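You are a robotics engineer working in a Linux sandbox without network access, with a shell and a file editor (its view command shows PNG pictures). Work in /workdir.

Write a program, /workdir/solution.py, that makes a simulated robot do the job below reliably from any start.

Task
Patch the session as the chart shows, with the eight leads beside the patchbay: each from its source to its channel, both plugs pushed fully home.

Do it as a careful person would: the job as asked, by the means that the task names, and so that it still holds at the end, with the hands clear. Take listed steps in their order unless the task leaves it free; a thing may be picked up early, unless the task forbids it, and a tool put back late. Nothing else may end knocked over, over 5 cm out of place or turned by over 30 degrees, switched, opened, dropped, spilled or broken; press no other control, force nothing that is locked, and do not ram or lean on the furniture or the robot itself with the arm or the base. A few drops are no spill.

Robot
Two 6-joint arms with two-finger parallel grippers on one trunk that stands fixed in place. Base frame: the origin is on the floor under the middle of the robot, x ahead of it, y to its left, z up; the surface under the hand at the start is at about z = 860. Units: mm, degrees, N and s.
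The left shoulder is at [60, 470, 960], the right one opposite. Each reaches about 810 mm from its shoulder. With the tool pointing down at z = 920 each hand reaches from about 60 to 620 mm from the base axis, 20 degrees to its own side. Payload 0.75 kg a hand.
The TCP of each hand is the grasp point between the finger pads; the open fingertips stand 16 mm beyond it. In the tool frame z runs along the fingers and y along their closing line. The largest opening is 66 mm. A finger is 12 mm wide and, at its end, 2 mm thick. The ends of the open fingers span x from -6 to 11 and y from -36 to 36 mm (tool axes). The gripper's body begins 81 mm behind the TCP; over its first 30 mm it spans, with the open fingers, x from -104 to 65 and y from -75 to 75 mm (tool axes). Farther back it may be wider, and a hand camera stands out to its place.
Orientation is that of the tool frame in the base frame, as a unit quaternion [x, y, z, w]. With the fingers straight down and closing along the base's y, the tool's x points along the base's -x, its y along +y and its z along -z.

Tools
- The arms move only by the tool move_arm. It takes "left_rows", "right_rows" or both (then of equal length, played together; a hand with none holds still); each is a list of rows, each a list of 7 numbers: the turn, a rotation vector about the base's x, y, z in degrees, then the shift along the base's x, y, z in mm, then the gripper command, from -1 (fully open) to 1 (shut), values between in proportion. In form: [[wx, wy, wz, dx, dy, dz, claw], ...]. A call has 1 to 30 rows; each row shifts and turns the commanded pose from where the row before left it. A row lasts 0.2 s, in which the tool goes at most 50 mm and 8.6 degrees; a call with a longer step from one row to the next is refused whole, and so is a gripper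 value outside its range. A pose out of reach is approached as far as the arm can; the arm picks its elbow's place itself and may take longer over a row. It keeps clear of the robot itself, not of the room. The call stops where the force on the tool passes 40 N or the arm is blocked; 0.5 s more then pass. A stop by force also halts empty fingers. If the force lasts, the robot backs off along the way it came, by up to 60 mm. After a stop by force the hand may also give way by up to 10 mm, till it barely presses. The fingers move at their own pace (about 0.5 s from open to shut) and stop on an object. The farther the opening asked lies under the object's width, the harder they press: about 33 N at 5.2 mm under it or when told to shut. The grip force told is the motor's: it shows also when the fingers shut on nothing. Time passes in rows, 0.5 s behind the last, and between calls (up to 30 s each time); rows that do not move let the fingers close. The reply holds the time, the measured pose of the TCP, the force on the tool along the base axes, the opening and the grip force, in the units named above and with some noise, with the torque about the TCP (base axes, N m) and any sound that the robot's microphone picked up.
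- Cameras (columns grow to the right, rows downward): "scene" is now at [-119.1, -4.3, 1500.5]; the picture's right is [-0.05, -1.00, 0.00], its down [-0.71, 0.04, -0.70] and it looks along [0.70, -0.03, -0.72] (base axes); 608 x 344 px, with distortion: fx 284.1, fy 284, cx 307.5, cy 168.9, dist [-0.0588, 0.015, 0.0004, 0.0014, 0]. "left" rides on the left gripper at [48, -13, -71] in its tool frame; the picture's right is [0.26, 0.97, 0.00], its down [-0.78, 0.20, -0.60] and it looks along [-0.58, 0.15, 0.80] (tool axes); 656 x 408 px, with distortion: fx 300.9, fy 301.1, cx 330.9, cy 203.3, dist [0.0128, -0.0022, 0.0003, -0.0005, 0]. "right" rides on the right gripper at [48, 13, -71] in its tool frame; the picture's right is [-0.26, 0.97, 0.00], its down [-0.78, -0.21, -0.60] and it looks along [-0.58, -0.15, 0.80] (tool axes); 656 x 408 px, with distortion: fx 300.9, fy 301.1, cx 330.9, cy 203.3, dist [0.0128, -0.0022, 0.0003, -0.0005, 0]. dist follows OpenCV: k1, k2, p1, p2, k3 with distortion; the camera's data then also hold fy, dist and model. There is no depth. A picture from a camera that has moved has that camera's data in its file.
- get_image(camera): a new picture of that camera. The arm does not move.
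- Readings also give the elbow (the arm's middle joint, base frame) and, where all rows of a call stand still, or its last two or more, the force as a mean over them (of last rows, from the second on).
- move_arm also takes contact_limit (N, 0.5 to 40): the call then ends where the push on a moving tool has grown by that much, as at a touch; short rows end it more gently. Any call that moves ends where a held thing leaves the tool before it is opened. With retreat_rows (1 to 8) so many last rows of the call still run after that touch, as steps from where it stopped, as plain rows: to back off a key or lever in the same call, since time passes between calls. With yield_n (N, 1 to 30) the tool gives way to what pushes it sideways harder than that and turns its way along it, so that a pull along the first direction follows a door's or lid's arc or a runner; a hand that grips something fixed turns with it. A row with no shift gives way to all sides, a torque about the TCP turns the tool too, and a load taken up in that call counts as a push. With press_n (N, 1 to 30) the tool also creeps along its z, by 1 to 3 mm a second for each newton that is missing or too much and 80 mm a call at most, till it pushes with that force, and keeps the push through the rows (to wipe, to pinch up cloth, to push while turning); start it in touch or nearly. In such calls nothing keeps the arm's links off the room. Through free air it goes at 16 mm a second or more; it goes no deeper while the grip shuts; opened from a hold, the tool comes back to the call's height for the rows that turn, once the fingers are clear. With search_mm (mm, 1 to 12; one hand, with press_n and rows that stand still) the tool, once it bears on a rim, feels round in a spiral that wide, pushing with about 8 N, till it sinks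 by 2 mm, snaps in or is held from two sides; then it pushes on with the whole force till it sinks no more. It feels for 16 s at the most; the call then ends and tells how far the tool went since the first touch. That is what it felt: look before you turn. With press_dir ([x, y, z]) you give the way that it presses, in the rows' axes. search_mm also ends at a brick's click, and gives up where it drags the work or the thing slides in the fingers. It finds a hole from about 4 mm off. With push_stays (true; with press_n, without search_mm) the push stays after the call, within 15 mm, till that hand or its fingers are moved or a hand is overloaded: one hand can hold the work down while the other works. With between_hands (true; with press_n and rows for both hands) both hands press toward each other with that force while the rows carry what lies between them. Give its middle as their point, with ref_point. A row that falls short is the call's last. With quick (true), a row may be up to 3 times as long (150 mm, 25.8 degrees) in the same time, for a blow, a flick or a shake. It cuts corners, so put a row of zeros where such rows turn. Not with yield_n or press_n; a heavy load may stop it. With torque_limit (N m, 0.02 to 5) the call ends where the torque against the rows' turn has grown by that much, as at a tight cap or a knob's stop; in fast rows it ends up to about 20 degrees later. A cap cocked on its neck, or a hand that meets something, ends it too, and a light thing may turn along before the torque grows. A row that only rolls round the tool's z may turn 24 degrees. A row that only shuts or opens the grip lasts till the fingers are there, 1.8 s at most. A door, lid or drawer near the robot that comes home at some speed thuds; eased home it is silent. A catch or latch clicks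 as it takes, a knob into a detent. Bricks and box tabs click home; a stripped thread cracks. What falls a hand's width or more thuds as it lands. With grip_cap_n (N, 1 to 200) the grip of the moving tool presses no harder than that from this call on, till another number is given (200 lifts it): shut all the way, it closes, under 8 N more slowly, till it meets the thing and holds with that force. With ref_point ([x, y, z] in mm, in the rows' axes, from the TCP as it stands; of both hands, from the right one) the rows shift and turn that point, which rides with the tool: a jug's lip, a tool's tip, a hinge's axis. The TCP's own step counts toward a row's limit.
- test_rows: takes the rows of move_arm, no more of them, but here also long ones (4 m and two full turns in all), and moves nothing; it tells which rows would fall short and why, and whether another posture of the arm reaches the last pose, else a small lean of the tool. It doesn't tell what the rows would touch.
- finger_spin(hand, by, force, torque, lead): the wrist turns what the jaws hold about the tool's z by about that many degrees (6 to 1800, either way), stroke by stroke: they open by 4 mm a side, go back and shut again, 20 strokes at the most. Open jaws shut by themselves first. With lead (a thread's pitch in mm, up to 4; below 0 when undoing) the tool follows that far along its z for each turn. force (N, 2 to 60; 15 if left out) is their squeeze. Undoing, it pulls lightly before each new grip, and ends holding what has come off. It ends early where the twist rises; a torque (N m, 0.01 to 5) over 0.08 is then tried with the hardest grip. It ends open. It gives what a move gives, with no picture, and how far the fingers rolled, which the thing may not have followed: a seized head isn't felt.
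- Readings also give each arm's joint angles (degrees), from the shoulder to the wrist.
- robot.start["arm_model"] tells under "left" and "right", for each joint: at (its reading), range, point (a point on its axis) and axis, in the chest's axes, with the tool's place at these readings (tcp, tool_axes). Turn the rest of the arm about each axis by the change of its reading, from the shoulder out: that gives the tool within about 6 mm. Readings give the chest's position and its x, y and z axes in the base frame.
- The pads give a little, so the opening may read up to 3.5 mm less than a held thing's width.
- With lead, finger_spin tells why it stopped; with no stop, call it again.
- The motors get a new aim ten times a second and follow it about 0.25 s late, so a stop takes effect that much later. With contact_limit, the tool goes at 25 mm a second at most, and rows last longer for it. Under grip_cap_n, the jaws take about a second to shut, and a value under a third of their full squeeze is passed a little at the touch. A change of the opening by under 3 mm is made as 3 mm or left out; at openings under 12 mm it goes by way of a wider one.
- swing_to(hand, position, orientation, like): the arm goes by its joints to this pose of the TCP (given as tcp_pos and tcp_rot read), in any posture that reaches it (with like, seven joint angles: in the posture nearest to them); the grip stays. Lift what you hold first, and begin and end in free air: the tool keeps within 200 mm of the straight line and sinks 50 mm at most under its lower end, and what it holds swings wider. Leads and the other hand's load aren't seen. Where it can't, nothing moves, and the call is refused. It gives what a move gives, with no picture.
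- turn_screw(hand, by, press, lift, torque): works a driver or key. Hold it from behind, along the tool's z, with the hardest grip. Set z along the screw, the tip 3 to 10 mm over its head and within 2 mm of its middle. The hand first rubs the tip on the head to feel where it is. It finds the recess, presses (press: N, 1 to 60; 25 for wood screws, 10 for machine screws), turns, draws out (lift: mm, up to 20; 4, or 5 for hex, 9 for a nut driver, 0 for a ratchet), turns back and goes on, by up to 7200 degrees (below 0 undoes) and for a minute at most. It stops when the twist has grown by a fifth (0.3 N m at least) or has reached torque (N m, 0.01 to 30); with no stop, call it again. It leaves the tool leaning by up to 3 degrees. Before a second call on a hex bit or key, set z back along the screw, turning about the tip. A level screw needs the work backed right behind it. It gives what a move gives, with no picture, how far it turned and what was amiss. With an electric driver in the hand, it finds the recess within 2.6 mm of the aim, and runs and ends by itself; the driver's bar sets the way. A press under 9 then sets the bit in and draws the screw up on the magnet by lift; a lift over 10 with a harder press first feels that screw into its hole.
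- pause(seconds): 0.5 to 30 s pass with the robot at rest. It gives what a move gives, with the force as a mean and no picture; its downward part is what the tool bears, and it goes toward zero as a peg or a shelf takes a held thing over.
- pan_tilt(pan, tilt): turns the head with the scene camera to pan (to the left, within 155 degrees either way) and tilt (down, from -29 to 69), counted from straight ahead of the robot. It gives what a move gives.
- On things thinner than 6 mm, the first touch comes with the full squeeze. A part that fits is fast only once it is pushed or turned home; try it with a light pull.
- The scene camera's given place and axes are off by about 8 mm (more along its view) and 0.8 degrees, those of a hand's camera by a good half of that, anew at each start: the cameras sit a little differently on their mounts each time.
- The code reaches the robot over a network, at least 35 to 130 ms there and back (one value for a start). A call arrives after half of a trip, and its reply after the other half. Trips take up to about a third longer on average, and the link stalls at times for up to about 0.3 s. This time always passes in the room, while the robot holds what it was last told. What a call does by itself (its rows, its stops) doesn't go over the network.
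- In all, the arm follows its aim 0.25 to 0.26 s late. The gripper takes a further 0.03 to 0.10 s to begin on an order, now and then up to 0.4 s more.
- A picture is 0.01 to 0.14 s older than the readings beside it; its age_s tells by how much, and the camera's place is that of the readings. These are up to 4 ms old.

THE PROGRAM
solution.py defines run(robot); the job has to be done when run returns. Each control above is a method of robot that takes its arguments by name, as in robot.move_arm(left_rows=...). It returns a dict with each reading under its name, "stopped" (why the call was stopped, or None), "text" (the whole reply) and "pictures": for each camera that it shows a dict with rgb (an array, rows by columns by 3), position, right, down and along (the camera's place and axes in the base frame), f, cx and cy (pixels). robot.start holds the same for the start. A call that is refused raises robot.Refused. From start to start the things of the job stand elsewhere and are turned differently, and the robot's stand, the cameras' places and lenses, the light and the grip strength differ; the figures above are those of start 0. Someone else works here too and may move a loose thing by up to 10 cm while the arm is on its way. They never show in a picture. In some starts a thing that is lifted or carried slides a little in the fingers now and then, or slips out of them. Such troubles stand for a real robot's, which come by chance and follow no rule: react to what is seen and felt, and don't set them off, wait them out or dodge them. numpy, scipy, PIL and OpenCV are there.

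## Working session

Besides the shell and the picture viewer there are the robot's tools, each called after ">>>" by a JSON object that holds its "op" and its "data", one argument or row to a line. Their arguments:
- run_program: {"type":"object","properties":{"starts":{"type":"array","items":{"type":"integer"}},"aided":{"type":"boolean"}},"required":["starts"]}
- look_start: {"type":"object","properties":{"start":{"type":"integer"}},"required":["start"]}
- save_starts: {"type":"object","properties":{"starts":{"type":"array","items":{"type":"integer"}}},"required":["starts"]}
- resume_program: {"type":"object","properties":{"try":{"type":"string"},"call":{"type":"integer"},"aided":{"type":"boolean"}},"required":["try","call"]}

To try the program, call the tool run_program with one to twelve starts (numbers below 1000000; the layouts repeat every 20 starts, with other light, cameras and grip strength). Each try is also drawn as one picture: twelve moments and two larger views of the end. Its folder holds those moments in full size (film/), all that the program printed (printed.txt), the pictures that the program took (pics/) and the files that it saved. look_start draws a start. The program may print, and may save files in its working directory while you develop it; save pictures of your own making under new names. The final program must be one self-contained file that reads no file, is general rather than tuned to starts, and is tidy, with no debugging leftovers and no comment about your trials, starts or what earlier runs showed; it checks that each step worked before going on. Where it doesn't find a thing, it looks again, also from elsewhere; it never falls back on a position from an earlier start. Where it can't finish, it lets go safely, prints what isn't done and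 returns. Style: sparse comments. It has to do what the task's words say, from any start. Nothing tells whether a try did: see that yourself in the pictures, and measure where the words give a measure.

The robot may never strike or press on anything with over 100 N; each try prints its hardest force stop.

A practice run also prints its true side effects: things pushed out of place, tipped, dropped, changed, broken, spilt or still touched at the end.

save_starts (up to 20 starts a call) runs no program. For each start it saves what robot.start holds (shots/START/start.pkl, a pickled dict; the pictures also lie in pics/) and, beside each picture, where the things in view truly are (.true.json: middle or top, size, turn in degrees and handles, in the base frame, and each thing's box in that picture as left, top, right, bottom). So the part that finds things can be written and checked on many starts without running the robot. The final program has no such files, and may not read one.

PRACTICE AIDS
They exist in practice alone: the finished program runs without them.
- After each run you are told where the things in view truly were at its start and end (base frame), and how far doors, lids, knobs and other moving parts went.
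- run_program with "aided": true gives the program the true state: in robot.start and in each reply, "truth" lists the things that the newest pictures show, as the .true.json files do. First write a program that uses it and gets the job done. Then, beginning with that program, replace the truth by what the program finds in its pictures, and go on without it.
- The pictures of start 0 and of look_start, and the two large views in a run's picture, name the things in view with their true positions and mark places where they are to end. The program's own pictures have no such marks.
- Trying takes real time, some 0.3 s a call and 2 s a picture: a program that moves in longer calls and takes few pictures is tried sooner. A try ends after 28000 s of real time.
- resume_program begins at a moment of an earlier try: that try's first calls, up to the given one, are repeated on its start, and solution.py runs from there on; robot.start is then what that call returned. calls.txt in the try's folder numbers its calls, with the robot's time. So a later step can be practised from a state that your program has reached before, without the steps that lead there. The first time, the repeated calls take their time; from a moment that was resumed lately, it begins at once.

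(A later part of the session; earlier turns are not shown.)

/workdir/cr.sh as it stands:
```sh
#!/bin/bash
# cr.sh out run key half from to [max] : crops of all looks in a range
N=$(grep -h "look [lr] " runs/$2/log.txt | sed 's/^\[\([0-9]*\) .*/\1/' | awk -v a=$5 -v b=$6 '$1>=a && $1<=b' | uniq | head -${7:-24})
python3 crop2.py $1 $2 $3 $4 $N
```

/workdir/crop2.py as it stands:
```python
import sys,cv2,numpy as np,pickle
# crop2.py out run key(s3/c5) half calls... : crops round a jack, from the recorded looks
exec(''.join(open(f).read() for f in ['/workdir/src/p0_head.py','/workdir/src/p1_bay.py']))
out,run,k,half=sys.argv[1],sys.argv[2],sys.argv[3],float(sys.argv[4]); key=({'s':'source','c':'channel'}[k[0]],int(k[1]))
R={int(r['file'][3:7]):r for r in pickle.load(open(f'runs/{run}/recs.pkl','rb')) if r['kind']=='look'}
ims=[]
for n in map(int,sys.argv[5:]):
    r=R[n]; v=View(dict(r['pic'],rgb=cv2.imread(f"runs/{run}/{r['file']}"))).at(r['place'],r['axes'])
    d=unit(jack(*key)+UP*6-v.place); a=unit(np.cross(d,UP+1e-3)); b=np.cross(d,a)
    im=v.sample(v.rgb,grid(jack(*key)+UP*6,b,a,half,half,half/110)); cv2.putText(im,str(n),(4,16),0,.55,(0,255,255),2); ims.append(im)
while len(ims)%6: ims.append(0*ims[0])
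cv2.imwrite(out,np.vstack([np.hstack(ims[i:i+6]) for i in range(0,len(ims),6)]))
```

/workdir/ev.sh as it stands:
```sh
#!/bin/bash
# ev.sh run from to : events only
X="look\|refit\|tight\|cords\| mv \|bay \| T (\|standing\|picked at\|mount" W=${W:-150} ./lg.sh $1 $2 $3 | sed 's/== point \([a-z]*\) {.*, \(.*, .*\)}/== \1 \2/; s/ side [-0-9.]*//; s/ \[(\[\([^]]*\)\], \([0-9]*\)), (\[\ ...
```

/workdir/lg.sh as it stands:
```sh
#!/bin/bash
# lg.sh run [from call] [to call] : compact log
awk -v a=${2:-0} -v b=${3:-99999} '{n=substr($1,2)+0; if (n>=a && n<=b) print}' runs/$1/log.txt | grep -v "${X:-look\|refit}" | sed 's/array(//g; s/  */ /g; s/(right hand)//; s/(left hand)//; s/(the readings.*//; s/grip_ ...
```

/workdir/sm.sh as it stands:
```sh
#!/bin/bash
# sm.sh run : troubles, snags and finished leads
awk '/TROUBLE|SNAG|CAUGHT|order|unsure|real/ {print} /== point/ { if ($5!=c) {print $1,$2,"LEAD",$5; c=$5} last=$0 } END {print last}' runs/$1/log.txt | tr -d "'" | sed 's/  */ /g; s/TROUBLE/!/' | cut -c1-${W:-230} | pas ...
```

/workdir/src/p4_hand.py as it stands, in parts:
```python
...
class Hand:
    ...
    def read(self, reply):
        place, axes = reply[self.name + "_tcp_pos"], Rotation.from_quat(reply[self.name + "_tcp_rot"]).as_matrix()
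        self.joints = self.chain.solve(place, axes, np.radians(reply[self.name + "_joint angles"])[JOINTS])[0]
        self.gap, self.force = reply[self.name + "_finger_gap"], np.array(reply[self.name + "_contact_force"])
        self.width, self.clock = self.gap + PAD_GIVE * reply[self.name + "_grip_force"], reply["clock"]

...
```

```bash
cd /workdir && ./ev.sh 024_start114 280 520 | cut -c1-150 | head -120
```

```text
[280 351] height (C, 1) 3.27 3.27
[280 351] pushed [-0.7 -0. -0.5] 30 24 False 3.27 [0. 0.]
[282 353] height (C, 1) 2.83 2.83
[282 353] pushed [-0.8 0.1 -1.7] 37 27 False 2.83 [0. 0.]
[284 355] height (C, 1) 2.75 2.75
[284 355] pushed [-0.9 0.2 -1.9] 37 26 False 2.75 [0. 0.]
[286 357] height (C, 1) 2.72 2.72
[286 357] pushed [-1. 0.4 -2.2] 37 25 False 2.72 [0. 0.]
[288 359] height (C, 1) 2.74 2.74
[288 359] pushed [-1.2 0.6 -4.4] 37 22 False 2.74 [0. 0.]
[290 361] height (C, 1) 2.82 2.82
[290 361] pushed [-1.3 0.8 -5. ] 37 21 False 2.82 [0. 0.]
[293 363] height (C, 1) 3.26 3.26
[294 365] == point blue {s2: bl0, c1: bl3}
[298 371] under 300 0.68 [0 1 1 1 1 1 1 0 3 3 3 3 4 2 0 1 1 1 1 2 7 5 2 1]
[298 371] raking 0.08 300 -60.0 bearing 120.0 tilt 7.97
[305 378] risen -1.29
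[306 379] risen -1.29
[307 380] risen -1.2
[308 380] risen -1.09
[309 381] risen -0.91
[310 382] risen -0.32
[311 383] risen -0.22
[312 384] risen 0.39
[316 388] tips at 2.09
[325 396] height (C, 1) 5.75 5.75
[328 400] closed at [-2.8 -0.5 2.6] gap 8.4
[330 401] height (C, 1) 4.6 4.6
[330 401] pushed [-1.9 -1.4 4. ] 16 24 False 4.6 [0. 0.]
[332 403] height (C, 1) 4.29 4.29
[332 403] pushed [-1.8 -1.3 3.8] 23 30 False 4.29 [0. 0.]
[334 405] height (C, 1) 3.94 3.94
[334 405] pushed [-1.7 -1.3 3.1] 26 34 False 3.94 [0. 0.]
[338 410] TROUBLE the plug doesnt go home
[339 410] == point blue {s2: bl0, c1: bl4}
[343 416] under 330 0.61 [3 5 3 1 1 1 1 1 0 0 0 1 1 1 2 1 1 1 1 2 3 3 6 3]
[343 416] raking 0.36 330 -15.0 bearing 165.0 tilt 7.97
[350 422] risen -1.31
[351 423] risen -1.31
[352 423] risen -1.34
[353 424] risen -1.34
[354 425] risen -1.36
[355 426] risen -1.17
[356 426] risen -1.19
[357 427] risen -0.31
[358 428] risen -0.31
[359 429] risen 0.28
[363 433] tips at 1.27
[372 441] height (C, 1) 5.39 5.39
[375 445] closed at [-0.8 -1.6 4.6] gap 6.8
[377 446] height (C, 1) 3.59 3.59
[377 446] pushed [ 0.4 -0.2 6.6] 16 21 False 3.59 [0. 0.]
[379 448] height (C, 1) 2.38 2.38
[379 448] pushed [ 0.5 -0.5 5.1] 23 31 False 2.38 [0. 0.]
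[383 453] TROUBLE the plug doesnt go home
[384 453] == point blue {s2: bl0, c1: bl2}
[388 460] under 330 0.73 [4 1 1 0 0 1 1 0 0 0 0 1 1 1 1 1 1 1 1 1 1 5 7 7]
[388 460] raking 0.1 330 -60.0 bearing 120.0 tilt 7.97
[395 467] risen -1.19
[396 468] risen -1.19
[397 469] risen -1.09
[398 470] risen -0.79
[399 470] risen -0.59
[400 471] risen -0.28
[401 472] risen -0.18
[402 473] risen 0.51
[406 477] tips at 2.15
[415 486] height (C, 1) 5.82 5.82
[418 489] closed at [ 0.9 -0.5 4.8] gap 6.5
[420 491] pushed [-0.5 1.4 7.2] 16 23 False 9.2 [0. 0.]
[422 494] pushed [-0.3 1.5 5.6] 23 31 False 7.64 [0. 0.]
[424 495] pushed [-0.6 1.3 5.9] 25 43 False 7.89 [ 0.4 -1.8]
[426 497] pushed [-0.4 1. 5.8] 15 43 False 7.83 [ 1. -3.4]
[428 499] pushed [-0.4 1.1 6.4] 5 43 False 8.35 [ 1.6 -4.6]
[430 502] pushed [-0.2 0.7 6.3] -5 16 False 8.28 [ 2. -5.]
[432 504] pushed [-0.5 0.6 6.5] 2 43 False 8.47 [ 2.3 -5. ]
[434 506] pushed [-0.1 0.1 6.4] -8 14 False 8.42 [ 2.9 -5. ]
[442 513] height (C, 1) 3.85 3.85
[448 520] TROUBLE the plug doesnt go home
[451 522] == point blue {s2: bl0}
[451 522] route [((S, 2), (S, 2)), ((C, 1), (C, 1))]
[451 522] wound 51.91 21.07 -0.53 swing 0.0
[453 524] held [ 3.3 0.3 10.2] angle 31.09 q 0.35 tip [-27.5 133.6 25.9] []
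[453 524] now wound 21.41
[463 534] == point blue {s2: bl0, c1: bl12}
[467 536] height (C, 1) 12.84 12.84
[470 540] closed at [-0.4 -1.1 4.2] gap 6.5
[472 542] pushed [-0.9 0.5 5.2] 16 10 False 7.22 [0. 0.]
[474 544] pushed [-1. 0.3 3.2] 23 27 False 5.24 [0. 0.]
[476 546] pushed [-1. 0.3 2.2] 29 32 False 4.22 [0. 0.]
[478 547] pushed [-0.9 0.2 2.7] 50 43 False 4.74 [0. 0.]
[482 552] TROUBLE the plug doesnt go home
[483 552] == point blue {s2: bl0, c1: bl5}
[487 558] under 345 0.71 [6 1 0 0 0 1 1 1 1 0 1 1 1 0 1 1 1 1 1 1 1 2 7 7]
[487 558] raking 0.28 345 -15.0 bearing 165.0 tilt 7.97
[494 564] risen -1.3
[495 565] risen -1.31
[496 566] risen -1.31
[497 566] risen -1.01
[498 567] risen -0.91
[499 568] risen -0.81
[500 569] risen -0.82
[501 570] risen -0.32
[502 571] risen 0.96
[506 575] tips at 1.59
[515 583] height (C, 1) 4.23 4.23
[518 586] closed at [ 0.4 -0.3 3.3] gap 6.5
[520 588] height (C, 1) 3.3 3.3
[520 588] pushed [-0.8 -0.2 4.6] 16 23 False 3.3 [0. 0.]
```

```bash
cd /workdir && X="refit\|tight" W=150 ./lg.sh 024_start114 294 340; ./cr.sh v/a.png 024_start114 c1 34 294 420 24
```

```text
[294 365] mv l 6 [ 213.4 264.7 1054.6] F [ 2.8 1.4 -4.6] gap 23.5 0.0 
[294 365] == point blue {s2: bl0, c1: bl3}
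[295 367] mv l 8 [ 260.2 223.6 1020.8] F [-0.7 -1.2 2.8] gap 65.9 0.0 
[296 367] look l [-28.9 160.3 112.2] marks (42, 10) reach 9.0 moved [-0.9 -2.1 -0.3]
[297 371] mv l 13 [ 232.9 202.3 1024.6] F [ 0.8 -0.2 2.6] gap 65.9 0.1 
[298 371] look l [-55.2 141. 115.2] marks (20, 19) reach 10.0 moved [1.5 0.8 0.5]
[298 371] under 300 0.68 [0 1 1 1 1 1 1 0 3 3 3 3 4 2 0 1 1 1 1 2 7 5 2 1]
[298 371] raking 0.08 300 -60.0 bearing 120.0 tilt 7.97
[299 373] mv l 8 [ 248.7 207.2 1001.5] F [-0.9 -1.9 3.3] gap 28.1 0.0 
[300 373] look l [-40. 144. 91.7] marks (15, 37) reach 9.0 moved [ 0.3 -1.3 -0.2]
[301 375] mv l 4 [259.1 197.9 954.9] F [-4. 8. -1.9] gap 28.1 0.3 
[302 376] mv l 1 [261.7 190. 943. ] F [-4.4 8.7 -1.5] gap 28.1 0.1 
[303 376] look l [-27. 126.7 33.3] marks (11, 27) reach 7.0 moved [ 0.3 0.3 -0.2]
[304 377] mv l 1 [262.2 189.6 943.1] F [-0.6 3.1 0.7] gap 11.9 32.8 
[305 378] mv l 1 [262.2 189.6 943.1] F [-1.5 6.5 -0.7] gap 11.9 33.1 
[305 378] risen -1.29
[306 379] mv l 1 [262.2 189.6 943.1] F [-1.5 6.7 -4. ] gap 11.9 33.0 
[306 379] risen -1.29
[307 380] mv l 1 [262.2 189.5 943.2] F [-3.5 8.9 -7.6] gap 11.9 33.7 
[307 380] risen -1.2
[308 380] mv l 1 [262.2 189.5 943.3] F [-3.5 9.4 -8.4] gap 11.9 32.8 
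[308 380] risen -1.09
[309 381] mv l 1 [262.1 189.5 943.5] F [ -4.4 8.5 -11.1] gap 11.9 33.1 
[309 381] risen -0.91
[310 382] mv l 1 [262.1 189.7 944.1] F [ -5. 9.2 -12.2] gap 11.9 33.3 
[310 382] risen -0.32
[311 383] mv l 1 [262.1 189.7 944.2] F [ -1.3 4.5 -12.5] gap 11.9 33.1 
[311 383] risen -0.22
[312 384] mv l 1 [261.9 189.7 944.8] F [ -3.4 5.7 -15.3] gap 11.9 33.1 
[312 384] risen 0.39
[313 385] mv l 1 [261.9 189.6 944.8] F [-4.3 8.6 2.6] gap 11.9 32.7 
[314 386] mv l 1 [262.2 188.4 943.2] F [-3.9 8.6 -1.6] gap 17.0 0.2 
[315 388] mv l 7 [257.7 196.1 927.9] F [ 2.3 -4.5 11.1] gap 16.7 0.2 
[316 388] look l [-31.1 132.9 18.2] marks (7, 25) reach 16.0 moved [-0. -0.4 -0.2]
[316 388] tips at 2.09
[317 390] mv l 6 [265.4 182.8 928.5] F [-6.2 11.5 2.3] gap 17.0 0.0 
[319 391] mv l 3 [267.9 179.4 949.2] F [-0.2 -0.8 -6.5] gap 17.0 0.5 
[320 392] mv l 1 [268.5 178.4 952.4] F [ 1.9 -3.2 -2.8] gap 24.0 0.1 
[321 394] mv l 4 [ 273.1 166.9 1058.5] F [-5. 8.1 -5.5] gap 24.0 0.1 
[322 395] mv l 3 [ 267.9 225.1 1045.8] F [ 4.1 -6.9 2.4] gap 65.6 0.0 
[323 395] look l [-20.2 162.3 137.5] marks (30, 21) reach 9.0 moved [ 0.3 -0.8 -0.1]
[324 396] mv l 3 [247.6 216.6 997.1] F [ 7.1 -4.6 2.1] gap 27.5 0.0 
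[325 396] look l [-40.5 155. 90.5] marks (22, 28) reach 8.0 moved [-0. -0.2 0.4]
[325 396] standing blue (C, 1) [ 0.3 -0.7 4.3] [-1.7 0.7] q 0.28 None
[325 396] height (C, 1) 5.75 5.75
[326 398] mv l 3 [255.3 198.4 975.1] F [1.7 0.5 4.7] gap 27.5 0.0 
[327 399] mv l 1 [257.1 194.2 967.3] F [0.9 0.8 4. ] gap 27.5 0.0 
[328 400] mv l 1 [255.7 193.1 967.1] F [-1.2 2.9 2.3] gap 8.4 33.2 
[328 400] closed at [-2.8 -0.5 2.6] gap 8.4
[329 401] mv l 6 [256.9 191.9 964.5] F [-0.6 -0.3 24.1] gap 8.6 32.6 
[330 401] look l [-31.1 130.5 57.9] marks (19, 31) reach 7.0 moved [-0.2 0.2 0. ]
[330 401] standing blue (C, 1) [-0.8 -0.2 4.2] [ 1.2 -0. ] q 0.25 None
[330 401] height (C, 1) 4.6 4.6
[330 401] pushed [-1.9 -1.4 4. ] 16 24 False 4.6 [0. 0.]
[331 403] mv l 5 [257.1 192. 964.3] F [-0.1 -1.6 29.6] gap 8.6 33.5 
[332 403] look l [-31. 130.6 57.7] marks (19, 31) reach 5.0 moved [ 0. -0.1 0.1]
[332 403] standing blue (C, 1) [-0.6 -0.7 3.4] [0.5 0.9] q 0.25 None
[332 403] height (C, 1) 4.29 4.29
[332 403] pushed [-1.8 -1.3 3.8] 23 30 False 4.29 [0. 0.]
[333 405] mv l 5 [256.9 192.1 963.5] F [-3.1 2.1 34. ] gap 8.4 33.2 
[334 405] look l [-31. 130.6 57.1] marks (19, 31) reach 5.0 moved [-0.1 0.1 -0.1]
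[334 405] standing blue (C, 1) [-0.6 -0.3 3.3] [1.1 0.8] q 0.27 None
[334 405] height (C, 1) 3.94 3.94
[334 405] pushed [-1.7 -1.3 3.1] 26 34 False 3.94 [0. 0.]
[335 407] mv l 1 [256.6 192.2 963.9] F [ 5.9 -7.6 -2. ] gap 8.4 33.3 
[336 408] mv l 1 [255.6 192.8 964.1] F [ 3.5 -5.6 -0.8] gap 24.3 0.2 
[337 408] look l [-32.2 131.7 57.5] marks (17, 33) reach 5.0 moved [0.3 0.1 0.1]
[337 408] standing blue (C, 1) [-0.3 0.1 2.9] [ 0.4 -0.7] q 0.3 None
[338 410] mv l 5 [ 237.4 221.8 1057.3] F [-0.9 -1.9 -5.1] gap 24.3 0.0 
[338 410] TROUBLE the plug doesnt go home
[339 410] bay [283.4 48. 910. ] 2.0 0.77 0.79
[339 410] == point blue {s2: bl0, c1: bl4}
[340 412] mv l 6 [ 258.5 224.1 1018.1] F [-6.9 4.5 -4.9] gap 65.6 0.2 
```

View /workdir/v/a.png

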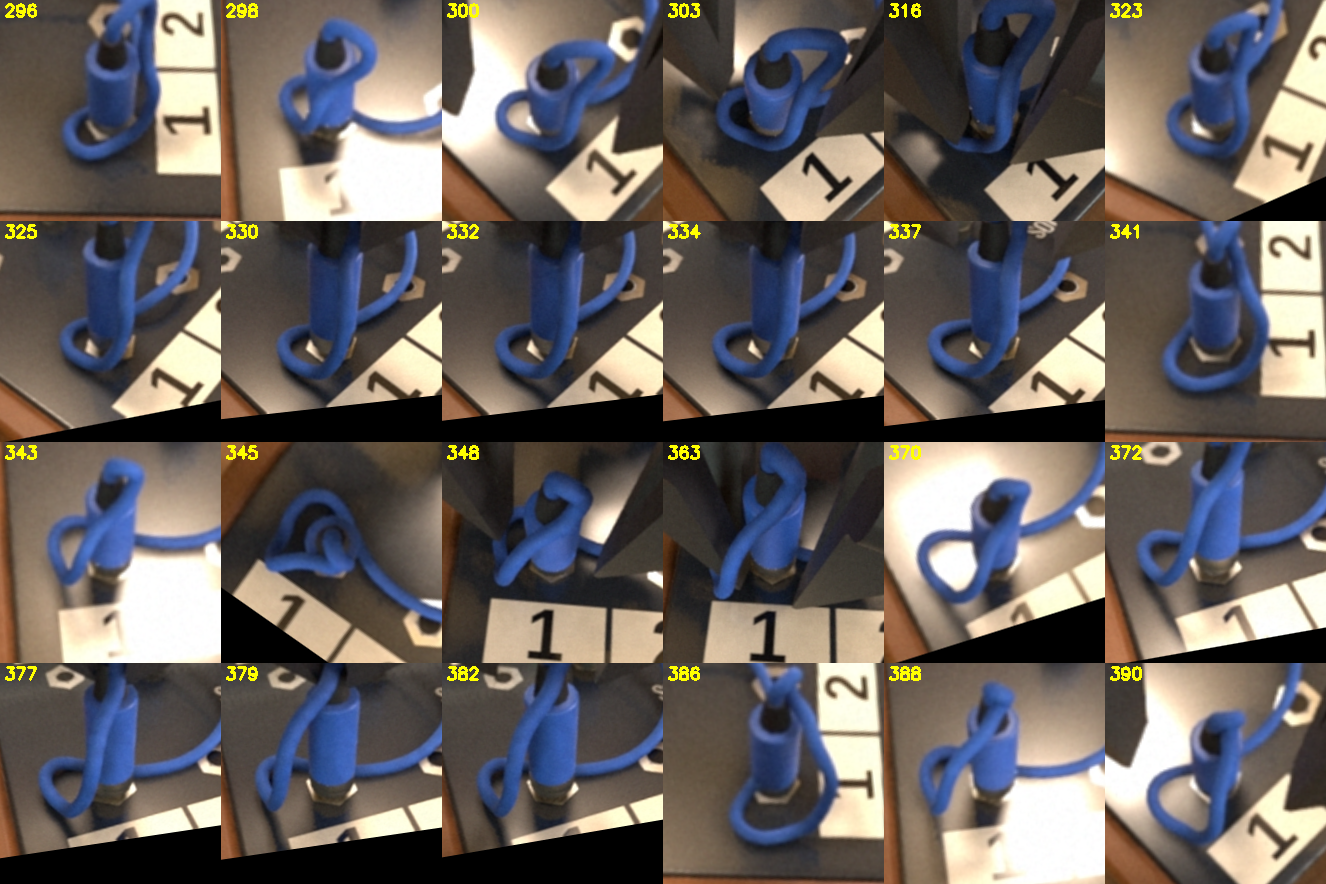

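```bash
cd /workdir && X="refit\|tight\| mv \|look\|risen" W=120 ./lg.sh 024_start114 520 740 | grep "standing\|height\|pushed\|==" | tail -24; grep -h unsure runs/023*/log.txt runs/024*/log.txt | sed "s/channel/C/g; s/source/S/g; s/[(),']//g"; for r in 105 117; do grep -A14 "unsure" runs/024_start$r/log.txt | grep -c . ; done
```

```text
[667 747] standing red (C, 3) [-0.5 0.1 11. ] [ 0.3 -0.8] q 0.48 None
[667 747] height (C, 3) 11.47 11.47
[667 747] pushed [ 0.4 -1.2 12.8] 16 18 False 11.47 [0. 0.]
[669 749] standing red (C, 3) [-0.3 -0.3 3.3] [-0.2 -0.1] q 0.45 None
[669 749] height (C, 3) 4.09 4.09
[669 749] pushed [ 0.2 -1.1 5.6] 23 23 False 4.09 [0. 0.]
[671 751] standing red (C, 3) [-0.3 -0.4 2.5] [-0.2 0.3] q 0.47 None
[671 751] height (C, 3) 3.45 3.45
[671 751] pushed [ 0.2 -1.3 2.6] 30 33 False 3.45 [0. 0.]
[674 753] standing red (C, 3) [-0.3 -0.5 1.3] [-0.7 0.9] q 0.5 None
[674 753] height (C, 3) 2.34 2.34
[675 755] == point red {s2: bl0, c1: bl0, s1: re0, c3: re2}
[708 788] standing red (C, 3) [-0.3 0.1 3.1] [ 0.1 -0.6] q 0.48 None
[708 788] height (C, 3) 3.62 3.62
[715 795] standing red (C, 3) [-0.3 -0.3 3.4] [0.1 0.7] q 0.44 None
[715 795] height (C, 3) 4.29 4.29
[715 795] pushed [-0.3 -0.2 3.6] 16 22 False 4.29 [0. 0.]
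[717 797] standing red (C, 3) [-0.3 -0. 0.6] [ 0.4 -0.5] q 0.45 None
[717 797] height (C, 3) 1.25 0
[717 797] pushed [-0.3 0.1 0.4] 23 30 True 0 [0. 0.]
[720 799] standing red (C, 3) [-0.3 -0.2 -0.5] [-0.6 0.5] q 0.45 None
[720 799] height (C, 3) 0.25 0
[721 801] == point red {s2: bl0, c1: bl0, s1: re0, c3: re0}
[729 811] == point orange {s2: bl0, c1: bl0, s1: re0, c3: re0}
[1264 1514] unsure {S 4 C 4 S 7 S 8 S 6 C 6 S 3 C 3 S 2 S 5 S 1}
[1293 1552] unsure {S 4 C 4 S 7 S 8 S 6 C 6 S 3 C 3 S 2 C 8 S 5 S 1}
[1310 1577] unsure {S 4 C 4 S 7 S 8 S 6 C 6 S 3 C 3 S 2 C 8 S 5 S 1}
[1119 1222] unsure {S 6 C 2 S 2 S 8 C 8 S 5 C 4 S 1 S 4 S 7 S 3 C 3}
[1056 1180] unsure {C 3 S 5 C 6 S 8 S 4 S 1 S 3 S 7 C 4 S 6 S 2}
[1073 1204] unsure {C 3 S 5 C 6 S 8 S 4 S 1 S 7 C 4 S 6 S 2}
[1090 1228] unsure {C 3 S 5 C 6 S 8 S 4 S 1 S 7 C 4 S 6 S 2}
[1140 1283] unsure {C 4 S 4 C 7 C 6 S 3 C 3 S 2 S 5 S 8}
[1158 1309] unsure {C 4 S 4 S 7 C 6 S 3 C 3 S 2 S 5 S 8}
[1176 1335] unsure {C 4 S 4 C 7 S 7 S 6 C 6 S 3 C 3 S 2 S 5 S 8}
[1429 1572] unsure {S 6 S 2 S 5 S 8 S 7}
[1185 1328] unsure {C 4 S 5 S 6 S 2 S 8 C 5 C 3 S 4 C 6 S 3}
5
5
```

```bash
cd /workdir && ./sm.sh 024_start110; X="refit\|tight\|look\|risen\|cords\|picked\|standing\| T (" W=130 ./lg.sh 024_start110 770 1010 | grep -v "mv [lr] [0-9]* \[" | head -70
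```

```text
[23 43] order (blue, red, orange, yellow, purple, white, green, pink) {1: s1s2s3s4s5s6s7c1c2c3c4c5c6c7c8, -1: s4s5s6s7s8c3c4c5c6c7c8} [23 43] LEAD start [33 63] LEAD blue [192 234] LEAD red [293 353] LEAD orange [399 470] LEAD yellow [529 619] ! the plug doesnt go home [576 667] ! the plug doesnt go home [619 713] ! the plug doesnt go home [645 740] LEAD purple [798 914] LEAD white [892 1029] LEAD green [985 1136] ! the fingers have caught a cord with the plug [995 1151] ! the fingers have caught a cord with the plug [1012 1170] ! a cord is caught [1079 1320] ! the arm was stopped [1082 1323] ! the arm was stopped [1086 1327] ! a cord is caught [1140 1444] ! a cord is caught [1196 1567] ! a cord is caught  self.patch_all(order) [1265 1700] real 6843.89 [1240 1665] == point green {c1: bl0, s2: bl0, s1: re0, c3: re0, s5: or0, c7: or0, s3: ye0, c5: ye0, c8: pu0, s7: pu0, s6: wh0, c4: wh0}
[773 885] height (S, 7) 0.84 0
[774 887] == point purple {c1: bl0, s2: bl0, s1: re0, c3: re0, s5: or0, c7: or0, s3: ye0, c5: ye0, c8: pu17, s7: pu0}
[778 890] height (C, 8) 20.76 20.76
[781 894] closed at [1.3 2.5 6.2] gap 6.2
[783 896] height (C, 8) 11.02 11.02
[783 896] pushed [-0.1 0.9 16. ] 16 14 False 11.02 [0. 0.]
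[785 898] height (C, 8) 0.03 0
[785 898] pushed [0.2 0.7 4.1] 23 18 True 0 [0. 0.]
[789 902] height (C, 8) 0.11 0
[790 904] == point purple {c1: bl0, s2: bl0, s1: re0, c3: re0, s5: or0, c7: or0, s3: ye0, c5: ye0, c8: pu0, s7: pu0}
[791 904] bay [369.8 38.3 910. ] 0.0 0.7 0.73
[791 904] grasp 6.88 15.85 30 [81. 9.]
[793 908] plugs white [([ -62., -308., -43.]), 179, 0, 0.62), ([ -61., -274., -43.]), 178, 0, 0.57)]
[793 908] grasp 6.88 12.86 30 [81. 9.]
[798 914] held [ 4.3 -0.4 10.8] angle 81.12 side 0.67 q 0.43 tip [-106.8 -303.5 31.3] []
[798 914] == point white {c1: bl0, s2: bl0, s1: re0, c3: re0, s5: or0, c7: or0, s3: ye0, c5: ye0, c8: pu0, s7: pu0}
[798 914] route [((S, 6), (S, 6)), ((C, 4), (C, 4))]
[798 914] pivot 1.41 1 0 [ 25.6 -168.4 -33.5] 20.0
[803 923] mv r 9 {cap: 10} [ 403.9 -179.3 932.4] F [10.7 7.2 0.5] gap 12.6 9.4 
[804 924] mv r 3 {cap: 200} [ 403.5 -186.1 937.8] F [9.8 8.5 0.3] gap 11.8 33.3 
[806 926] held [ 3.9 -0.2 9.4] angle 28.02 side -0.39 q 0.45 tip [ 22.2 -184.2 13.1] []
[806 926] route [((S, 6), (S, 6)), ((C, 4), (C, 4))]
[815 938] held [ 3.7 -0.4 9.8] angle 28.68 side -0.02 q 0.41 tip [ 29.1 -55. 21.6] []
[815 938] now wound 0.0
[826 950] pushed [ 0.6 -0.4 -1.7] 16 18 True 0 [0. 0.]
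[830 955] == point white {c1: bl0, s2: bl0, s1: re0, c3: re0, s5: or0, c7: or0, s3: ye0, c5: ye0, c8: pu0, s7: pu0, s6: wh0}
[832 958] plugs white [([ 33., -232., -26.]), -99, -25, 0.51)]
[832 958] grasp 4.95 19.72 30 [55. 9.6]
[834 962] plugs white [([ 33., -232., -26.]), -99, -26, 0.62)]
[834 962] grasp 4.94 20.04 30 [55. 9.2]
[840 971] held [4.1 0.1 7.2] angle 55.22 side 0.06 q 0.47 tip [ 26.1 -273.3 12.1] []
[840 971] == point white {c1: bl0, s2: bl0, s1: re0, c3: re0, s5: or0, c7: or0, s3: ye0, c5: ye0, c8: pu0, s7: pu0, s6: wh0}
[840 971] route [((S, 6), (S, 6)), ((C, 4), (C, 4))]
[840 971] pivot 1.6 1 0 [ 25.1 -168.5 -33.7] 20.0
[848 984] mv r 9 {cap: 10} [ 403.9 -182.4 929.6] F [-10.3 -11.2 -2.6] gap 12.4 10.5 
[849 985] mv r 3 {cap: 200} [ 403.9 -184.8 936.1] F [ 9.2 8.7 -0.6] gap 11.8 32.8 
[851 986] held [ 3.8 -0.3 8.2] angle 32.0 side -0.38 q 0.49 tip [ 22.7 -180.6 12.1] []
[851 986] route [((S, 6), (S, 6)), ((C, 4), (C, 4))]
[851 986] wound 175.25 -83.78 -139.34 swing -30.0
[866 1002] tug [ 0.5 3.1 -4. ]
[867 1002] held [ 4. -0.1 7.8] angle 31.12 side 0.21 q 0.37 tip [-29.5 17. 20.7] []
[867 1002] now wound -83.17
[878 1012] height (C, 4) 3.35 3.35
[878 1012] pushed [-0.3 -0.4 2.5] 16 19 False 3.35 [0. 0.]
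[880 1014] height (C, 4) 0.09 0
[880 1014] pushed [-0.1 0.1 -1.6] 23 29 True 0 [0. 0.]
[883 1016] height (C, 4) 0.16 0
[884 1019] == point white {c1: bl0, s2: bl0, s1: re0, c3: re0, s5: or0, c7: or0, s3: ye0, c5: ye0, c8: pu0, s7: pu0, s6: wh0, c4: 
[885 1019] bay [370. 24.2 910. ] 0.0 0.25 0.26
[885 1019] grasp 6.88 14.22 30 [81. 9.]
[887 1023] plugs green [([ -15., -420., -43.]), 179, 0, 0.64), ([ -15., -385., -43.]), 179, 0, 0.64)]
[887 1023] grasp 6.88 15.08 30 [81. 9.]
[892 1029] held [ 3.3 -0.5 11. ] angle 81.26 side 0.16 q 0.45 tip [ -58.1 -421. 29.8] []
[892 1029] == point green {c1: bl0, s2: bl0, s1: re0, c3: re0, s5: or0, c7: or0, s3: ye0, c5: ye0, c8: pu0, s7: pu0, s6: wh0, c4: 
[892 1029] route [((C, 6), (C, 2)), ((S, 4), (S, 4))]
[892 1029] pivot 2.35 1 0 [ 25.1 -168.4 -33.5] 20.0
[898 1039] mv r 9 {cap: 10} [ 403.4 -178. 932.5] F [9.4 7.6 1.1] gap 12.6 9.5 
[899 1040] mv r 3 {cap: 200} [ 402.2 -185.6 938.3] F [10.3 8.7 -0.7] gap 11.8 32.8 
[901 1041] held [ 2.7 -0.6 9.9] angle 26.38 side 0.25 q 0.49 tip [ 25.3 -186.3 11.9] []
[901 1041] route [((C, 6), (C, 2)), ((S, 4), (S, 4))]
[910 1053] held [ 2.8 -0.5 9.6] angle 26.42 side 0.44 q 0.54 tip [-32.1 -56.8 29.6] []
[910 1053] now wound 0.0
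[920 1063] == point green {c1: bl0, s2: bl0, s1: re0, c3: re0, s5: or0, c7: or0, s3: ye0, c5: ye0, c8: pu0, s7: pu0, s6: wh0, c4: 
[922 1066] plugs green [([ 20., -224., -25.]), -83, -27, 0.58)]
[922 1066] grasp 4.91 22.0 30 [55. 8.3]
[924 1069] plugs green [([ 20., -224., -25.]), -83, -27, 0.66)]
[924 1069] grasp 4.9 22.2 30 [55. 7.7]
[930 1076] held [ 5.9 -0.2 6.4] angle 53.85 side -0.02 q 0.5 tip [ 26.4 -262.5 8.8] []
[930 1076] == point green {c1: bl0, s2: bl0, s1: re0, c3: re0, s5: or0, c7: or0, s3: ye0, c5: ye0, c8: pu0, s7: pu0, s6: wh0, c4: 
[930 1076] route [((C, 6), (C, 2)), ((S, 4), (S, 4))]
```

```bash
cd /workdir && X="refit\|tight\| mv \|look\|risen" W=120 ./lg.sh 024_start114 514 560 | grep "standing\|height\|pushed\|==" | tail -14; grep -c SNAG runs/02[34]*/log.txt; python3 - <<'E'
import re,glob
for f in sorted(glob.glob('runs/02[34]*/log.txt')):
    L=open(f).read().splitlines()
    i=[k for k,l in enumerate(L) if 'unsure' in l]
    if not i: continue
    i=i[0]; j=max(k for k in range(i) if '== point' in L[k])
    out=[]
    for l in L[j:i]:
        m=re.search(r"standing (\w+) \('(\w)\w+', (\d)\) \[([^]]*)\].* q ([-\d.]+)",l)
        if m: out.append(f"{m[2]}{m[3]}:{float(m[4].split()[2])+.8:.1f}/{float(m[5]):.2f}")
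    print(f[5:17],' '.join(out))
E
```

```text
[522 590] standing blue (C, 1) [-1.3 0.1 3.6] [ 4.1 -0.9] q 0.38 None
[522 590] height (C, 1) 3.27 3.27
[522 590] pushed [-0.3 -0.1 3.6] 23 31 False 3.27 [0. 0.]
[524 592] standing blue (C, 1) [-1.1 0.1 3.4] [ 4.1 -0.7] q 0.37 None
[524 592] height (C, 1) 3.29 3.29
[524 592] pushed [-0.5 0.1 3.6] 50 43 False 3.29 [0. 0.]
[527 594] standing blue (C, 1) [-1. 0.2 2.6] [ 4.2 -0.8] q 0.35 None
[527 594] height (C, 1) 2.5 2.5
[532 599] standing blue (C, 1) [-1.2 -0.1 1.9] [5.1 1.3] q 0.28 None
[532 599] height (C, 1) 1.71 1.71
[541 607] == point blue {s2: bl0}
[556 623] == point blue {s2: bl0, c1: bl17}
[560 626] standing blue (C, 1) [ 1.8 0.3 20.2] [-4.5 -0.4] q 0.28 None
[560 626] height (C, 1) 21.09 21.09
runs/023_start100/log.txt:0
runs/023_start107/log.txt:0
runs/023_start111/log.txt:0
runs/023_start112/log.txt:0
runs/024_start105/log.txt:0
runs/024_start110/log.txt:0
runs/024_start114/log.txt:0
runs/024_start117/log.txt:0
023_start100 s4:-1.5/0.00 c4:42.1/0.00 s3:-0.3/0.27 c3:10.2/0.01 s2:1.0/0.19 c2:1.2/0.40 s1:1.2/0.36 c1:-0.7/0.41 s4:1.7/0.01 c4:-0.6/0.29 s6:7.5/0.00 c6:9.8/0.00 s3:1.6/0.25 c3:-0.6/0.35 s2:0.0/0.30 s5:1.5/0.28 c5:8.7/0.20 s1:0.6/0.22 s4:0.0/0.22 c4:11.1/0.00 s7:1.5/0.13 c7:0.1/0.37 s8:-0.2/0.27 s6:0.5/0.24 c6:-0.3/0.36 s3:11.2/0.00 c3:-1.5/0.08 c8:30.4/0.00 s5:2.6/0.31 c5:7.7/0.39 s7:-0.6/0.13 c7:-0.6/0.42 s8:0.3/0.28 s6:0.2/0.22 c6:9.8/0.04 c8:-0.2/0.39 s5:33.7/0.00
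023_start107 c2:-0.6/0.38 s2:0.7/0.19 c4:11.9/0.00 s1:0.4/0.37 c1:-0.1/0.40 s4:21.0/0.00 s3:0.7/0.31 c3:41.9/0.00 s6:0.1/0.07 c6:-1.1/0.10 c2:7.9/0.00 c5:0.3/0.13 s2:1.0/0.19 s5:0.1/0.14 c4:1.5/0.30 s1:36.6/0.00 s4:0.4/0.20 s3:1.6/0.35 c3:1.3/0.33 s6:-0.2/0.18 c6:-0.4/0.40 c5:1.3/0.40 s8:-0.3/0.23 c8:10.5/0.00 s5:1.0/0.12 c4:8.2/0.07 c7:2.3/0.43 s4:0.9/0.30 s7:0.8/0.24 s3:2.1/0.00 c3:-0.9/0.01 s6:1.1/0.19 s8:1.1/0.24 c8:-0.4/0.34 s5:13.3/0.00 s7:1.1/0.25
023_start111 c3:9.5/0.00 c2:0.9/0.42 s4:12.4/0.00 s1:-0.3/0.35 s3:-0.3/0.36 c1:-0.5/0.45 c4:14.2/0.00 s2:-0.4/0.20 c3:-0.8/0.31 s5:2.2/0.10 c6:-1.5/0.01 s4:0.1/0.18 s1:-0.6/0.16 c5:9.2/0.10 s3:2.0/0.29 c4:-0.4/0.33 s6:7.7/0.00 s2:-1.5/0.02 c3:38.9/0.00 s5:0.5/0.17 c6:0.1/0.33 s8:0.2/0.32 c8:53.8/0.00 s4:0.7/0.13 c5:2.7/0.43 s3:22.7/0.00 s7:-1.1/0.09 c4:9.6/0.08 c7:0.3/0.42 s6:-0.6/0.30 s5:26.1/0.00 c6:-1.1/0.18 s8:-0.6/0.30 c8:-0.8/0.40 s7:0.3/0.27 s6:1.0/0.22
023_start112 c4:17.2/0.00 s4:19.3/0.00 s1:1.7/0.32 s3:2.0/0.21 c3:2.9/0.00 s2:0.6/0.23 c2:1.6/0.46 c1:-0.7/0.48 c4:0.2/0.25 s4:-1.4/0.25 s1:2.3/0.38 s6:43.0/0.00 c6:-1.4/0.11 s3:3.7/0.34 c3:-0.5/0.35 c5:8.1/0.00 s2:0.1/0.03 s5:0.9/0.29 c4:37.3/0.01 s4:0.6/0.28 c7:0.0/0.35 s7:0.2/0.38 s6:-0.3/0.36 c6:1.6/0.34 s3:35.1/0.00 c3:11.2/0.00 c5:-0.7/0.44 c8:48.3/0.00 s5:1.4/0.17 s8:-0.2/0.32 c7:0.5/0.38 s6:-0.7/0.40 c6:-1.5/0.10 c8:-1.5/0.40 s5:30.2/0.00 s8:0.1/0.24
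024_start105 c3:28.2/0.00 s3:0.2/0.18 c2:-0.6/0.41 s2:-0.2/0.24 c4:0.4/0.18 c1:-0.7/0.47 s4:8.8/0.00 s1:-0.3/0.44 c3:-0.8/0.38 s3:-0.3/0.40 c6:10.1/0.00 s6:1.7/0.09 s2:1.0/0.18 c5:-0.3/0.41 s5:0.7/0.26 c4:-0.1/0.35 s4:0.5/0.21 c6:-1.1/0.32 s6:-0.4/0.27 s5:1.5/0.08 c8:12.0/0.00 s8:1.2/0.19 c7:0.7/0.43 s4:0.6/0.34 s7:0.1/0.28 s6:-0.1/0.32 s5:35.8/0.00 c8:-0.1/0.44 s8:0.7/0.21 s7:0.6/0.15
024_start117 c4:-0.5/0.18 c1:-0.4/0.35 s2:1.0/0.19 c3:11.2/0.00 s1:0.8/0.35 s4:42.7/0.00 c2:1.3/0.40 s3:0.6/0.28 c4:1.2/0.27 s5:0.3/0.13 s6:25.4/0.00 s2:-0.3/0.15 c5:45.5/0.00 c3:9.8/0.11 s4:3.9/0.03 c6:-1.2/0.01 s3:2.8/0.13 c4:11.4/0.00 s5:-0.4/0.08 c7:-0.5/0.37 s6:0.8/0.24 s8:-0.5/0.32 c5:1.9/0.22 c3:2.5/0.07 s7:-1.0/0.34 s4:0.2/0.22 c6:2.4/0.26 s3:12.5/0.00 c8:-1.4/0.01 s5:46.0/0.00 s6:0.2/0.28 s8:-0.7/0.32 c5:-1.5/0.02 c6:7.8/0.03 c8:0.1/0.43
```

```bash
cd /workdir && X="refit\|tight\|look\|risen\|cords\|picked\|standing\| T (" W=140 ./lg.sh 024_start110 930 1265 | grep -v "mv [lr] [0-9]* \[" | sed 's/== point \([a-z]*\) {.*, \(.*, .*\)}/== \1 \2/' | cut -c1-120 | head -90
```

```text
[930 1076] held [ 5.9 -0.2 6.4] angle 53.85 side -0.02 q 0.5 tip [ 26.4 -262.5 8.8] []
[930 1076] == point green {c1: bl0, s2: bl0, s1: re0, c3: re0, s5: or0, c7: or0, s3: ye0, c5: ye0, c8: pu0, s7: pu0, s6:
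[930 1076] route [((C, 6), (C, 2)), ((S, 4), (S, 4))]
[930 1076] pivot 1.59 2 0 [ -0. -168.6 -33.8] 20.0
[939 1090] mv r 9 {cap: 10} [ 379.1 -182.3 926.6] F [ -8.8 -10.3 -1.6] gap 12.6 10.7 
[940 1091] mv r 3 {cap: 200} [ 378. -189.6 932.5] F [ 8.7 9.5 -0.3] gap 11.8 32.4 
[942 1092] held [ 7. -0.7 6.8] angle 25.58 side 0.82 q 0.53 tip [ -0. -184.5 8.9] []
[942 1092] route [((C, 6), (C, 2)), ((S, 4), (S, 4))]
[942 1092] wound 189.11 145.13 130.65 swing 30.0
[957 1108] held [ 7. -0.6 7. ] angle 25.83 side 1.25 q 0.49 tip [28.6 20.3 25.5] []
[957 1108] now wound 146.16
[960 1109] bay [369.6 38.2 910. ] 0.0 0.54 0.56
[965 1115] bay [369.7 38.3 910. ] 0.0 0.53 0.55
[968 1117] bay [369.7 38.3 910. ] 0.0 0.51 0.53
[971 1119] bay [369.6 38. 910. ] 0.0 0.42 0.44
[975 1124] == point green {c1: bl0, s2: bl0, s1: re0, c3: re0, s5: or0, c7: or0, s3: ye0, c5: ye0, c8: pu0, s7: pu0, s6:
[981 1131] bay [ 173.5 -147.3 910. ] 0.0 0.19 0.09
[981 1131] height (C, 6) 11.33 11.33
[985 1136] TROUBLE the fingers have caught a cord with the plug
[986 1137] mv l 1 {cap: 200} [340.7 -30.8 948.1] F [-7.2 12.6 -1.2] gap 25.8 0.0 
[988 1139] bay [369. 21.8 910. ] 0.0 0.39 0.38
[988 1139] == point green {c1: bl0, s2: bl0, s1: re0, c3: re0, s5: or0, c7: or0, s3: ye0, c5: ye0, c8: pu0, s7: pu0, s6:
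[992 1142] height (C, 6) 13.12 13.12
[995 1151] TROUBLE the fingers have caught a cord with the plug
[996 1152] mv l 1 {cap: 200} [340.3 -29.7 949.8] F [-5.1 6.6 0.1] gap 26.0 0.1 
[998 1154] bay [369.1 22. 910. ] 0.0 0.35 0.34
[998 1154] == point green {c1: bl0, s2: bl0, s1: re0, c3: re0, s5: or0, c7: or0, s3: ye0, c5: ye0, c8: pu0, s7: pu0, s6:
[1002 1159] height (C, 6) 12.8 12.8
[1009 1167] tug [ 0.9 1. -5.2]
[1009 1167] wound 142.35 40.07 -102.43 swing -40.0
[1010 1168] tug [ 0.1 4.1 -5.5]
[1011 1169] tug [ 2.7 2.5 -8.2]
[1012 1170] TROUBLE a cord is caught
[1013 1171] mv l 1 {cap: 200} [342.9 -34. 998. ] F [ 9.4 -10.5 3.4] gap 12.4 33.1 
[1016 1174] tug [-0.6 -4.7 -7. ]
[1019 1177] mv l 1 {cap: 200} [343.3 -34.1 985.2] F [ 3.3 -3.4 0.7] gap 24.4 0.0 
[1020 1178] == point green {c1: bl0, s2: bl0, s1: re0, c3: re0, s5: or0, c7: or0, s3: ye0, c5: ye0, c8: pu0, s7: pu0, s6
[1023 1184] bay [369.7 38.8 910. ] 0.0 0.57
[1026 1186] mount [ 1.6 4.5 -2.3]
[1035 1218] mount [-2.2 5.3 4.5]
[1039 1255] plugs pink [([ -53., -499., -43.]), 176, 0, 0.61), ([ -55., -535., -43.]), 178, 0, 0.46)]
[1041 1259] plugs pink [([ -52., -534., -43.]), 177, 0, 0.49), ([ -50., -498., -43.]), 177, 0, 0.61)]
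[1078 1319] == green s6: wh0, c4: wh0
[1078 1319] route [((C, 6), (C, 2)), ((S, 4), (S, 4))]
[1079 1320] TROUBLE the arm was stopped
[1080 1321] mv r 1 {cap: 200} [ 403.2 43.9 1009.5] F [3.5 6.1 3.3] gap 12.4 33.1 
[1081 1321] bay [369.9 38.6 910. ] 0.0 0.62 0.64
[1081 1321] == green s6: wh0, c4: wh0
[1081 1321] route [((C, 6), (C, 2)), ((S, 4), (S, 4))]
[1082 1323] TROUBLE the arm was stopped
[1083 1324] mv r 1 {cap: 200} [ 401.2 47.2 1025.7] F [-2.4 -3.9 -2.6] gap 12.4 32.7 
[1084 1324] bay [370.1 38.6 910. ] 0.0 0.58 0.59
[1084 1324] == green s6: wh0, c4: wh0
[1084 1324] route [((C, 6), (C, 2)), ((S, 4), (S, 4))]
[1085 1326] tug [ 3.7 6.9 -16.2]
[1086 1327] TROUBLE a cord is caught
[1087 1328] mv r 1 {cap: 200} [ 402.6 49.3 1029.6] F [-2.9 -4.8 0.5] gap 12.4 32.8 
[1088 1330] tug [ 4.1 9. -16.4]
[1091 1333] mv r 1 {cap: 200} [401.6 45.5 970. ] F [ 1.2 5.3 -1.9] gap 24.4 0.1 
[1092 1335] == green s6: wh0, c4: wh0
[1095 1340] bay [369.8 38.6 910. ] 0.0 0.5
[1098 1342] mount [ 1.6 4.5 -2.3]
[1109 1391] mount [-2.2 5.3 4.6]
[1113 1409] plugs pink [([ -53., -499., -43.]), 177, 0, 0.59)]
[1115 1412] plugs pink [([ -51., -533., -43.]), 176, 0, 0.49), ([ -49., -497., -43.]), 175, 0, 0.59)]
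[1131 1432] plugs green [([-23., -42., 43.]), -108, -57, 0.49)]
[1131 1432] grasp 1.24 14.09 30 [40. 7.3]
[1133 1434] plugs green [([-24., -42., 43.]), -109, -57, 0.49)]
[1133 1434] grasp 1.21 14.05 30 [40. 7.3]
[1138 1440] held [ 2.3 -0.3 6.7] angle 47.14 side -0.2 q 0.44 tip [-36.5 -72.8 38.2] []
[1138 1440] == green s6: wh0, c4: wh0
[1138 1440] route [((C, 6), (C, 2)), ((S, 4), (S, 4))]
[1138 1440] pivot 2.09 1 0 [ 24.8 -168.8 -34. ] 20.0
[1139 1442] tug [-0.1 4.7 -7.3]
[1140 1444] TROUBLE a cord is caught
[1141 1445] mv r 1 {cap: 200} [356.8 -24. 995.3] F [12.9 17. 4.1] gap 12.4 33.2 
[1142 1446] tug [ 2.5 3.2 -8.7]
[1145 1450] mv r 1 {cap: 200} [355.5 -24.4 963.6] F [4.4 7.3 3.1] gap 23.8 0.1 
[1146 1451] == green s6: wh0, c4: wh0
[1150 1456] bay [370. 39.1 910. ] 0.0 0.53
[1153 1458] mount [ 1.6 4.5 -2.3]
[1164 1510] mount [-2.3 5.3 4.7]
[1186 1553] plugs green [([-21., -42., 42.]), -95, -56, 0.46)]
[1186 1553] grasp 1.11 16.38 30 [40. 5.6]
[1188 1555] plugs green [([-22., -42., 40.]), -96, -45, 0.55)]
[1188 1555] grasp 2.07 16.2 30 [55. 10.1]
[1193 1561] held [ 3.6 -0.4 0.5] angle 52.27 side 2.55 q 0.49 tip [-26.6 -77. 43.5] []
[1193 1561] == green s6: wh0, c4: wh0
[1193 1561] route [((C, 6), (C, 2)), ((S, 4), (S, 4))]
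[1193 1561] pivot 2.16 1 0 [ 27.2 -168.7 -33.8] 20.0
```

```bash
cd /workdir && X="refit\|tight\|risen\|cords\|standing\| T (" W=170 ./lg.sh 024_start110 1068 1086 | sed 's/== point \([a-z]*\) {.*, \(.*, .*\)}/== \1 \2/'; ls runs/024_start110/im | awk -F_ '$1>=955 && $1<=1080' | tr '\n' ' '; cat mg.py | head -20
```

```text
[1068 1308] mv l 19 [ 317.6 371.3 1089.7] F [ 8.6 -3.6 3.7] gap 66.0 0.0 
[1069 1310] mv r 8 [ 348.3 24.9 1034.5] F [ -8.9 -18.8 -8. ] gap 65.8 0.0 
[1070 1310] look r [-27.5 8.2 124.1] marks (10, 19) reach 15.0 moved [ 2.7 -0.6 -0.4]
[1071 1312] mv r 2 [384.3 28.8 992.4] F [ 7.5 17.6 3. ] gap 27.8 0.2 
[1072 1312] look r [ 7.1 11.3 84.5] marks (6, 14) reach 12.0 moved [ 0.8 -0.4 0.6]
[1073 1314] mv r 3 [401.2 33.9 966.1] F [ -8.1 -10.4 -0.9] gap 27.8 0.5 
[1074 1315] mv r 2 [407.1 36. 953.5] F [ -9.3 -13.7 -0.4] gap 27.8 0.2 
[1075 1316] mv r 1 [407.2 36.6 953.7] F [-2.8 -1.6 2.5] gap 12.4 32.8 
[1075 1316] picked at [ 5.7 -0.1 11.1]
[1076 1317] mv r 3 [406.7 36.1 955.6] F [ -0.5 1.3 -11.8] gap 12.4 32.8 
[1077 1318] mv r 4 [405.5 36.5 967.1] F [ 0.9 1. -9.6] gap 12.4 33.1 
[1078 1319] mv r 1 [403.1 37.6 987. ] F [-12.7 -17.3 -10.4] gap 12.4 33.1 
[1078 1319] == green s6: wh0, c4: wh0
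[1078 1319] route [((C, 6), (C, 2)), ((S, 4), (S, 4))]
[1079 1320] mv r 3 [ 403.2 44. 1010. ] F [3.1 7.6 3.5] gap 12.4 33.5 stopped in row 3 : the force on the tool passed its limit at 40 N 
[1079 1320] TROUBLE the arm was stopped
[1080 1321] mv r 1 {cap: 200} [ 403.2 43.9 1009.5] F [3.5 6.1 3.3] gap 12.4 33.1 
[1081 1321] bay [369.9 38.6 910. ] 0.0 0.62 0.64
[1081 1321] == green s6: wh0, c4: wh0
[1081 1321] route [((C, 6), (C, 2)), ((S, 4), (S, 4))]
[1082 1323] mv r 2 [ 401.3 47.2 1025.9] F [-0.9 -2.1 -2.1] gap 12.4 32.6 stopped in row 2 : the force on the tool passed its limit at 40 N 
[1082 1323] TROUBLE the arm was stopped
[1083 1324] mv r 1 {cap: 200} [ 401.2 47.2 1025.7] F [-2.4 -3.9 -2.6] gap 12.4 32.7 
[1084 1324] bay [370.1 38.6 910. ] 0.0 0.58 0.59
[1084 1324] == green s6: wh0, c4: wh0
[1084 1324] route [((C, 6), (C, 2)), ((S, 4), (S, 4))]
[1085 1326] mv r 3 [ 404. 56.6 1053.8] F [ 5.3 8.8 -19.8] gap 12.4 33.1 
[1085 1326] tug [ 3.7 6.9 -16.2]
[1086 1327] mv r 3 [ 402.7 49.8 1031.1] F [-2.3 -2.7 0.1] gap 12.4 33.4 
[1086 1327] TROUBLE a cord is caught
0957_r.png 0959_r.png 0960_s.png 0962_r.png 0964_r.png 0965_s.png 0967_r.png 0968_s.png 0970_r.png 0971_s.png 0978_l.png 0980_l.png 0981_s.png 0988_s.png 0990_l.png 0992_l.png 0998_s.png 1000_l.png 1002_l.png 1023_s.png 1024_l.png 1026_l.png 1028_l.png 1030_l.png 1032_l.png 1033_r.png 1035_r.png 1037_r.png 1039_r.png 1041_r.png 1043_r.png 1045_r.png 1047_r.png 1049_r.png 1053_l.png 1057_r.png 1060_l.png 1062_l.png 1064_l.png 1066_l.png 1070_r.png 1072_r.png import sys, cv2, numpy as np
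# usage: mg.py out cols scale files...
out,cols,sc=sys.argv[1],int(sys.argv[2]),float(sys.argv[3])
ims=[]
for f in sys.argv[4:]:
    im=cv2.imread(f)
    c=np.zeros((408,656,3),np.uint8); 
    if im.shape[0]>408 or im.shape[1]>656:
        k=min(408/im.shape[0],656/im.shape[1]); im=cv2.resize(im,None,fx=k,fy=k,interpolation=cv2.INTER_AREA)
    c[:im.shape[0],:im.shape[1]]=im[:408,:656]
    c=cv2.resize(c,None,fx=sc,fy=sc,interpolation=cv2.INTER_CUBIC if sc>1 else cv2.INTER_AREA)
    cv2.putText(c,f.split('/')[-1][:-4],(5,c.shape[0]-8),0,0.55,(0,255,255),2)
    ims.append(c)
while len(ims)%cols: ims.append(np.zeros_like(ims[0]))
cv2.imwrite(out,np.vstack([np.hstack(ims[i:i+cols]) for i in range(0,len(ims),cols)]))
```

```bash
cd /workdir && D=runs/024_start110/im; python3 mg.py v/a.png 2 1 $D/0957_r.png $D/0978_l.png $D/1000_l.png $D/1070_r.png
```

```text
(no output)
```

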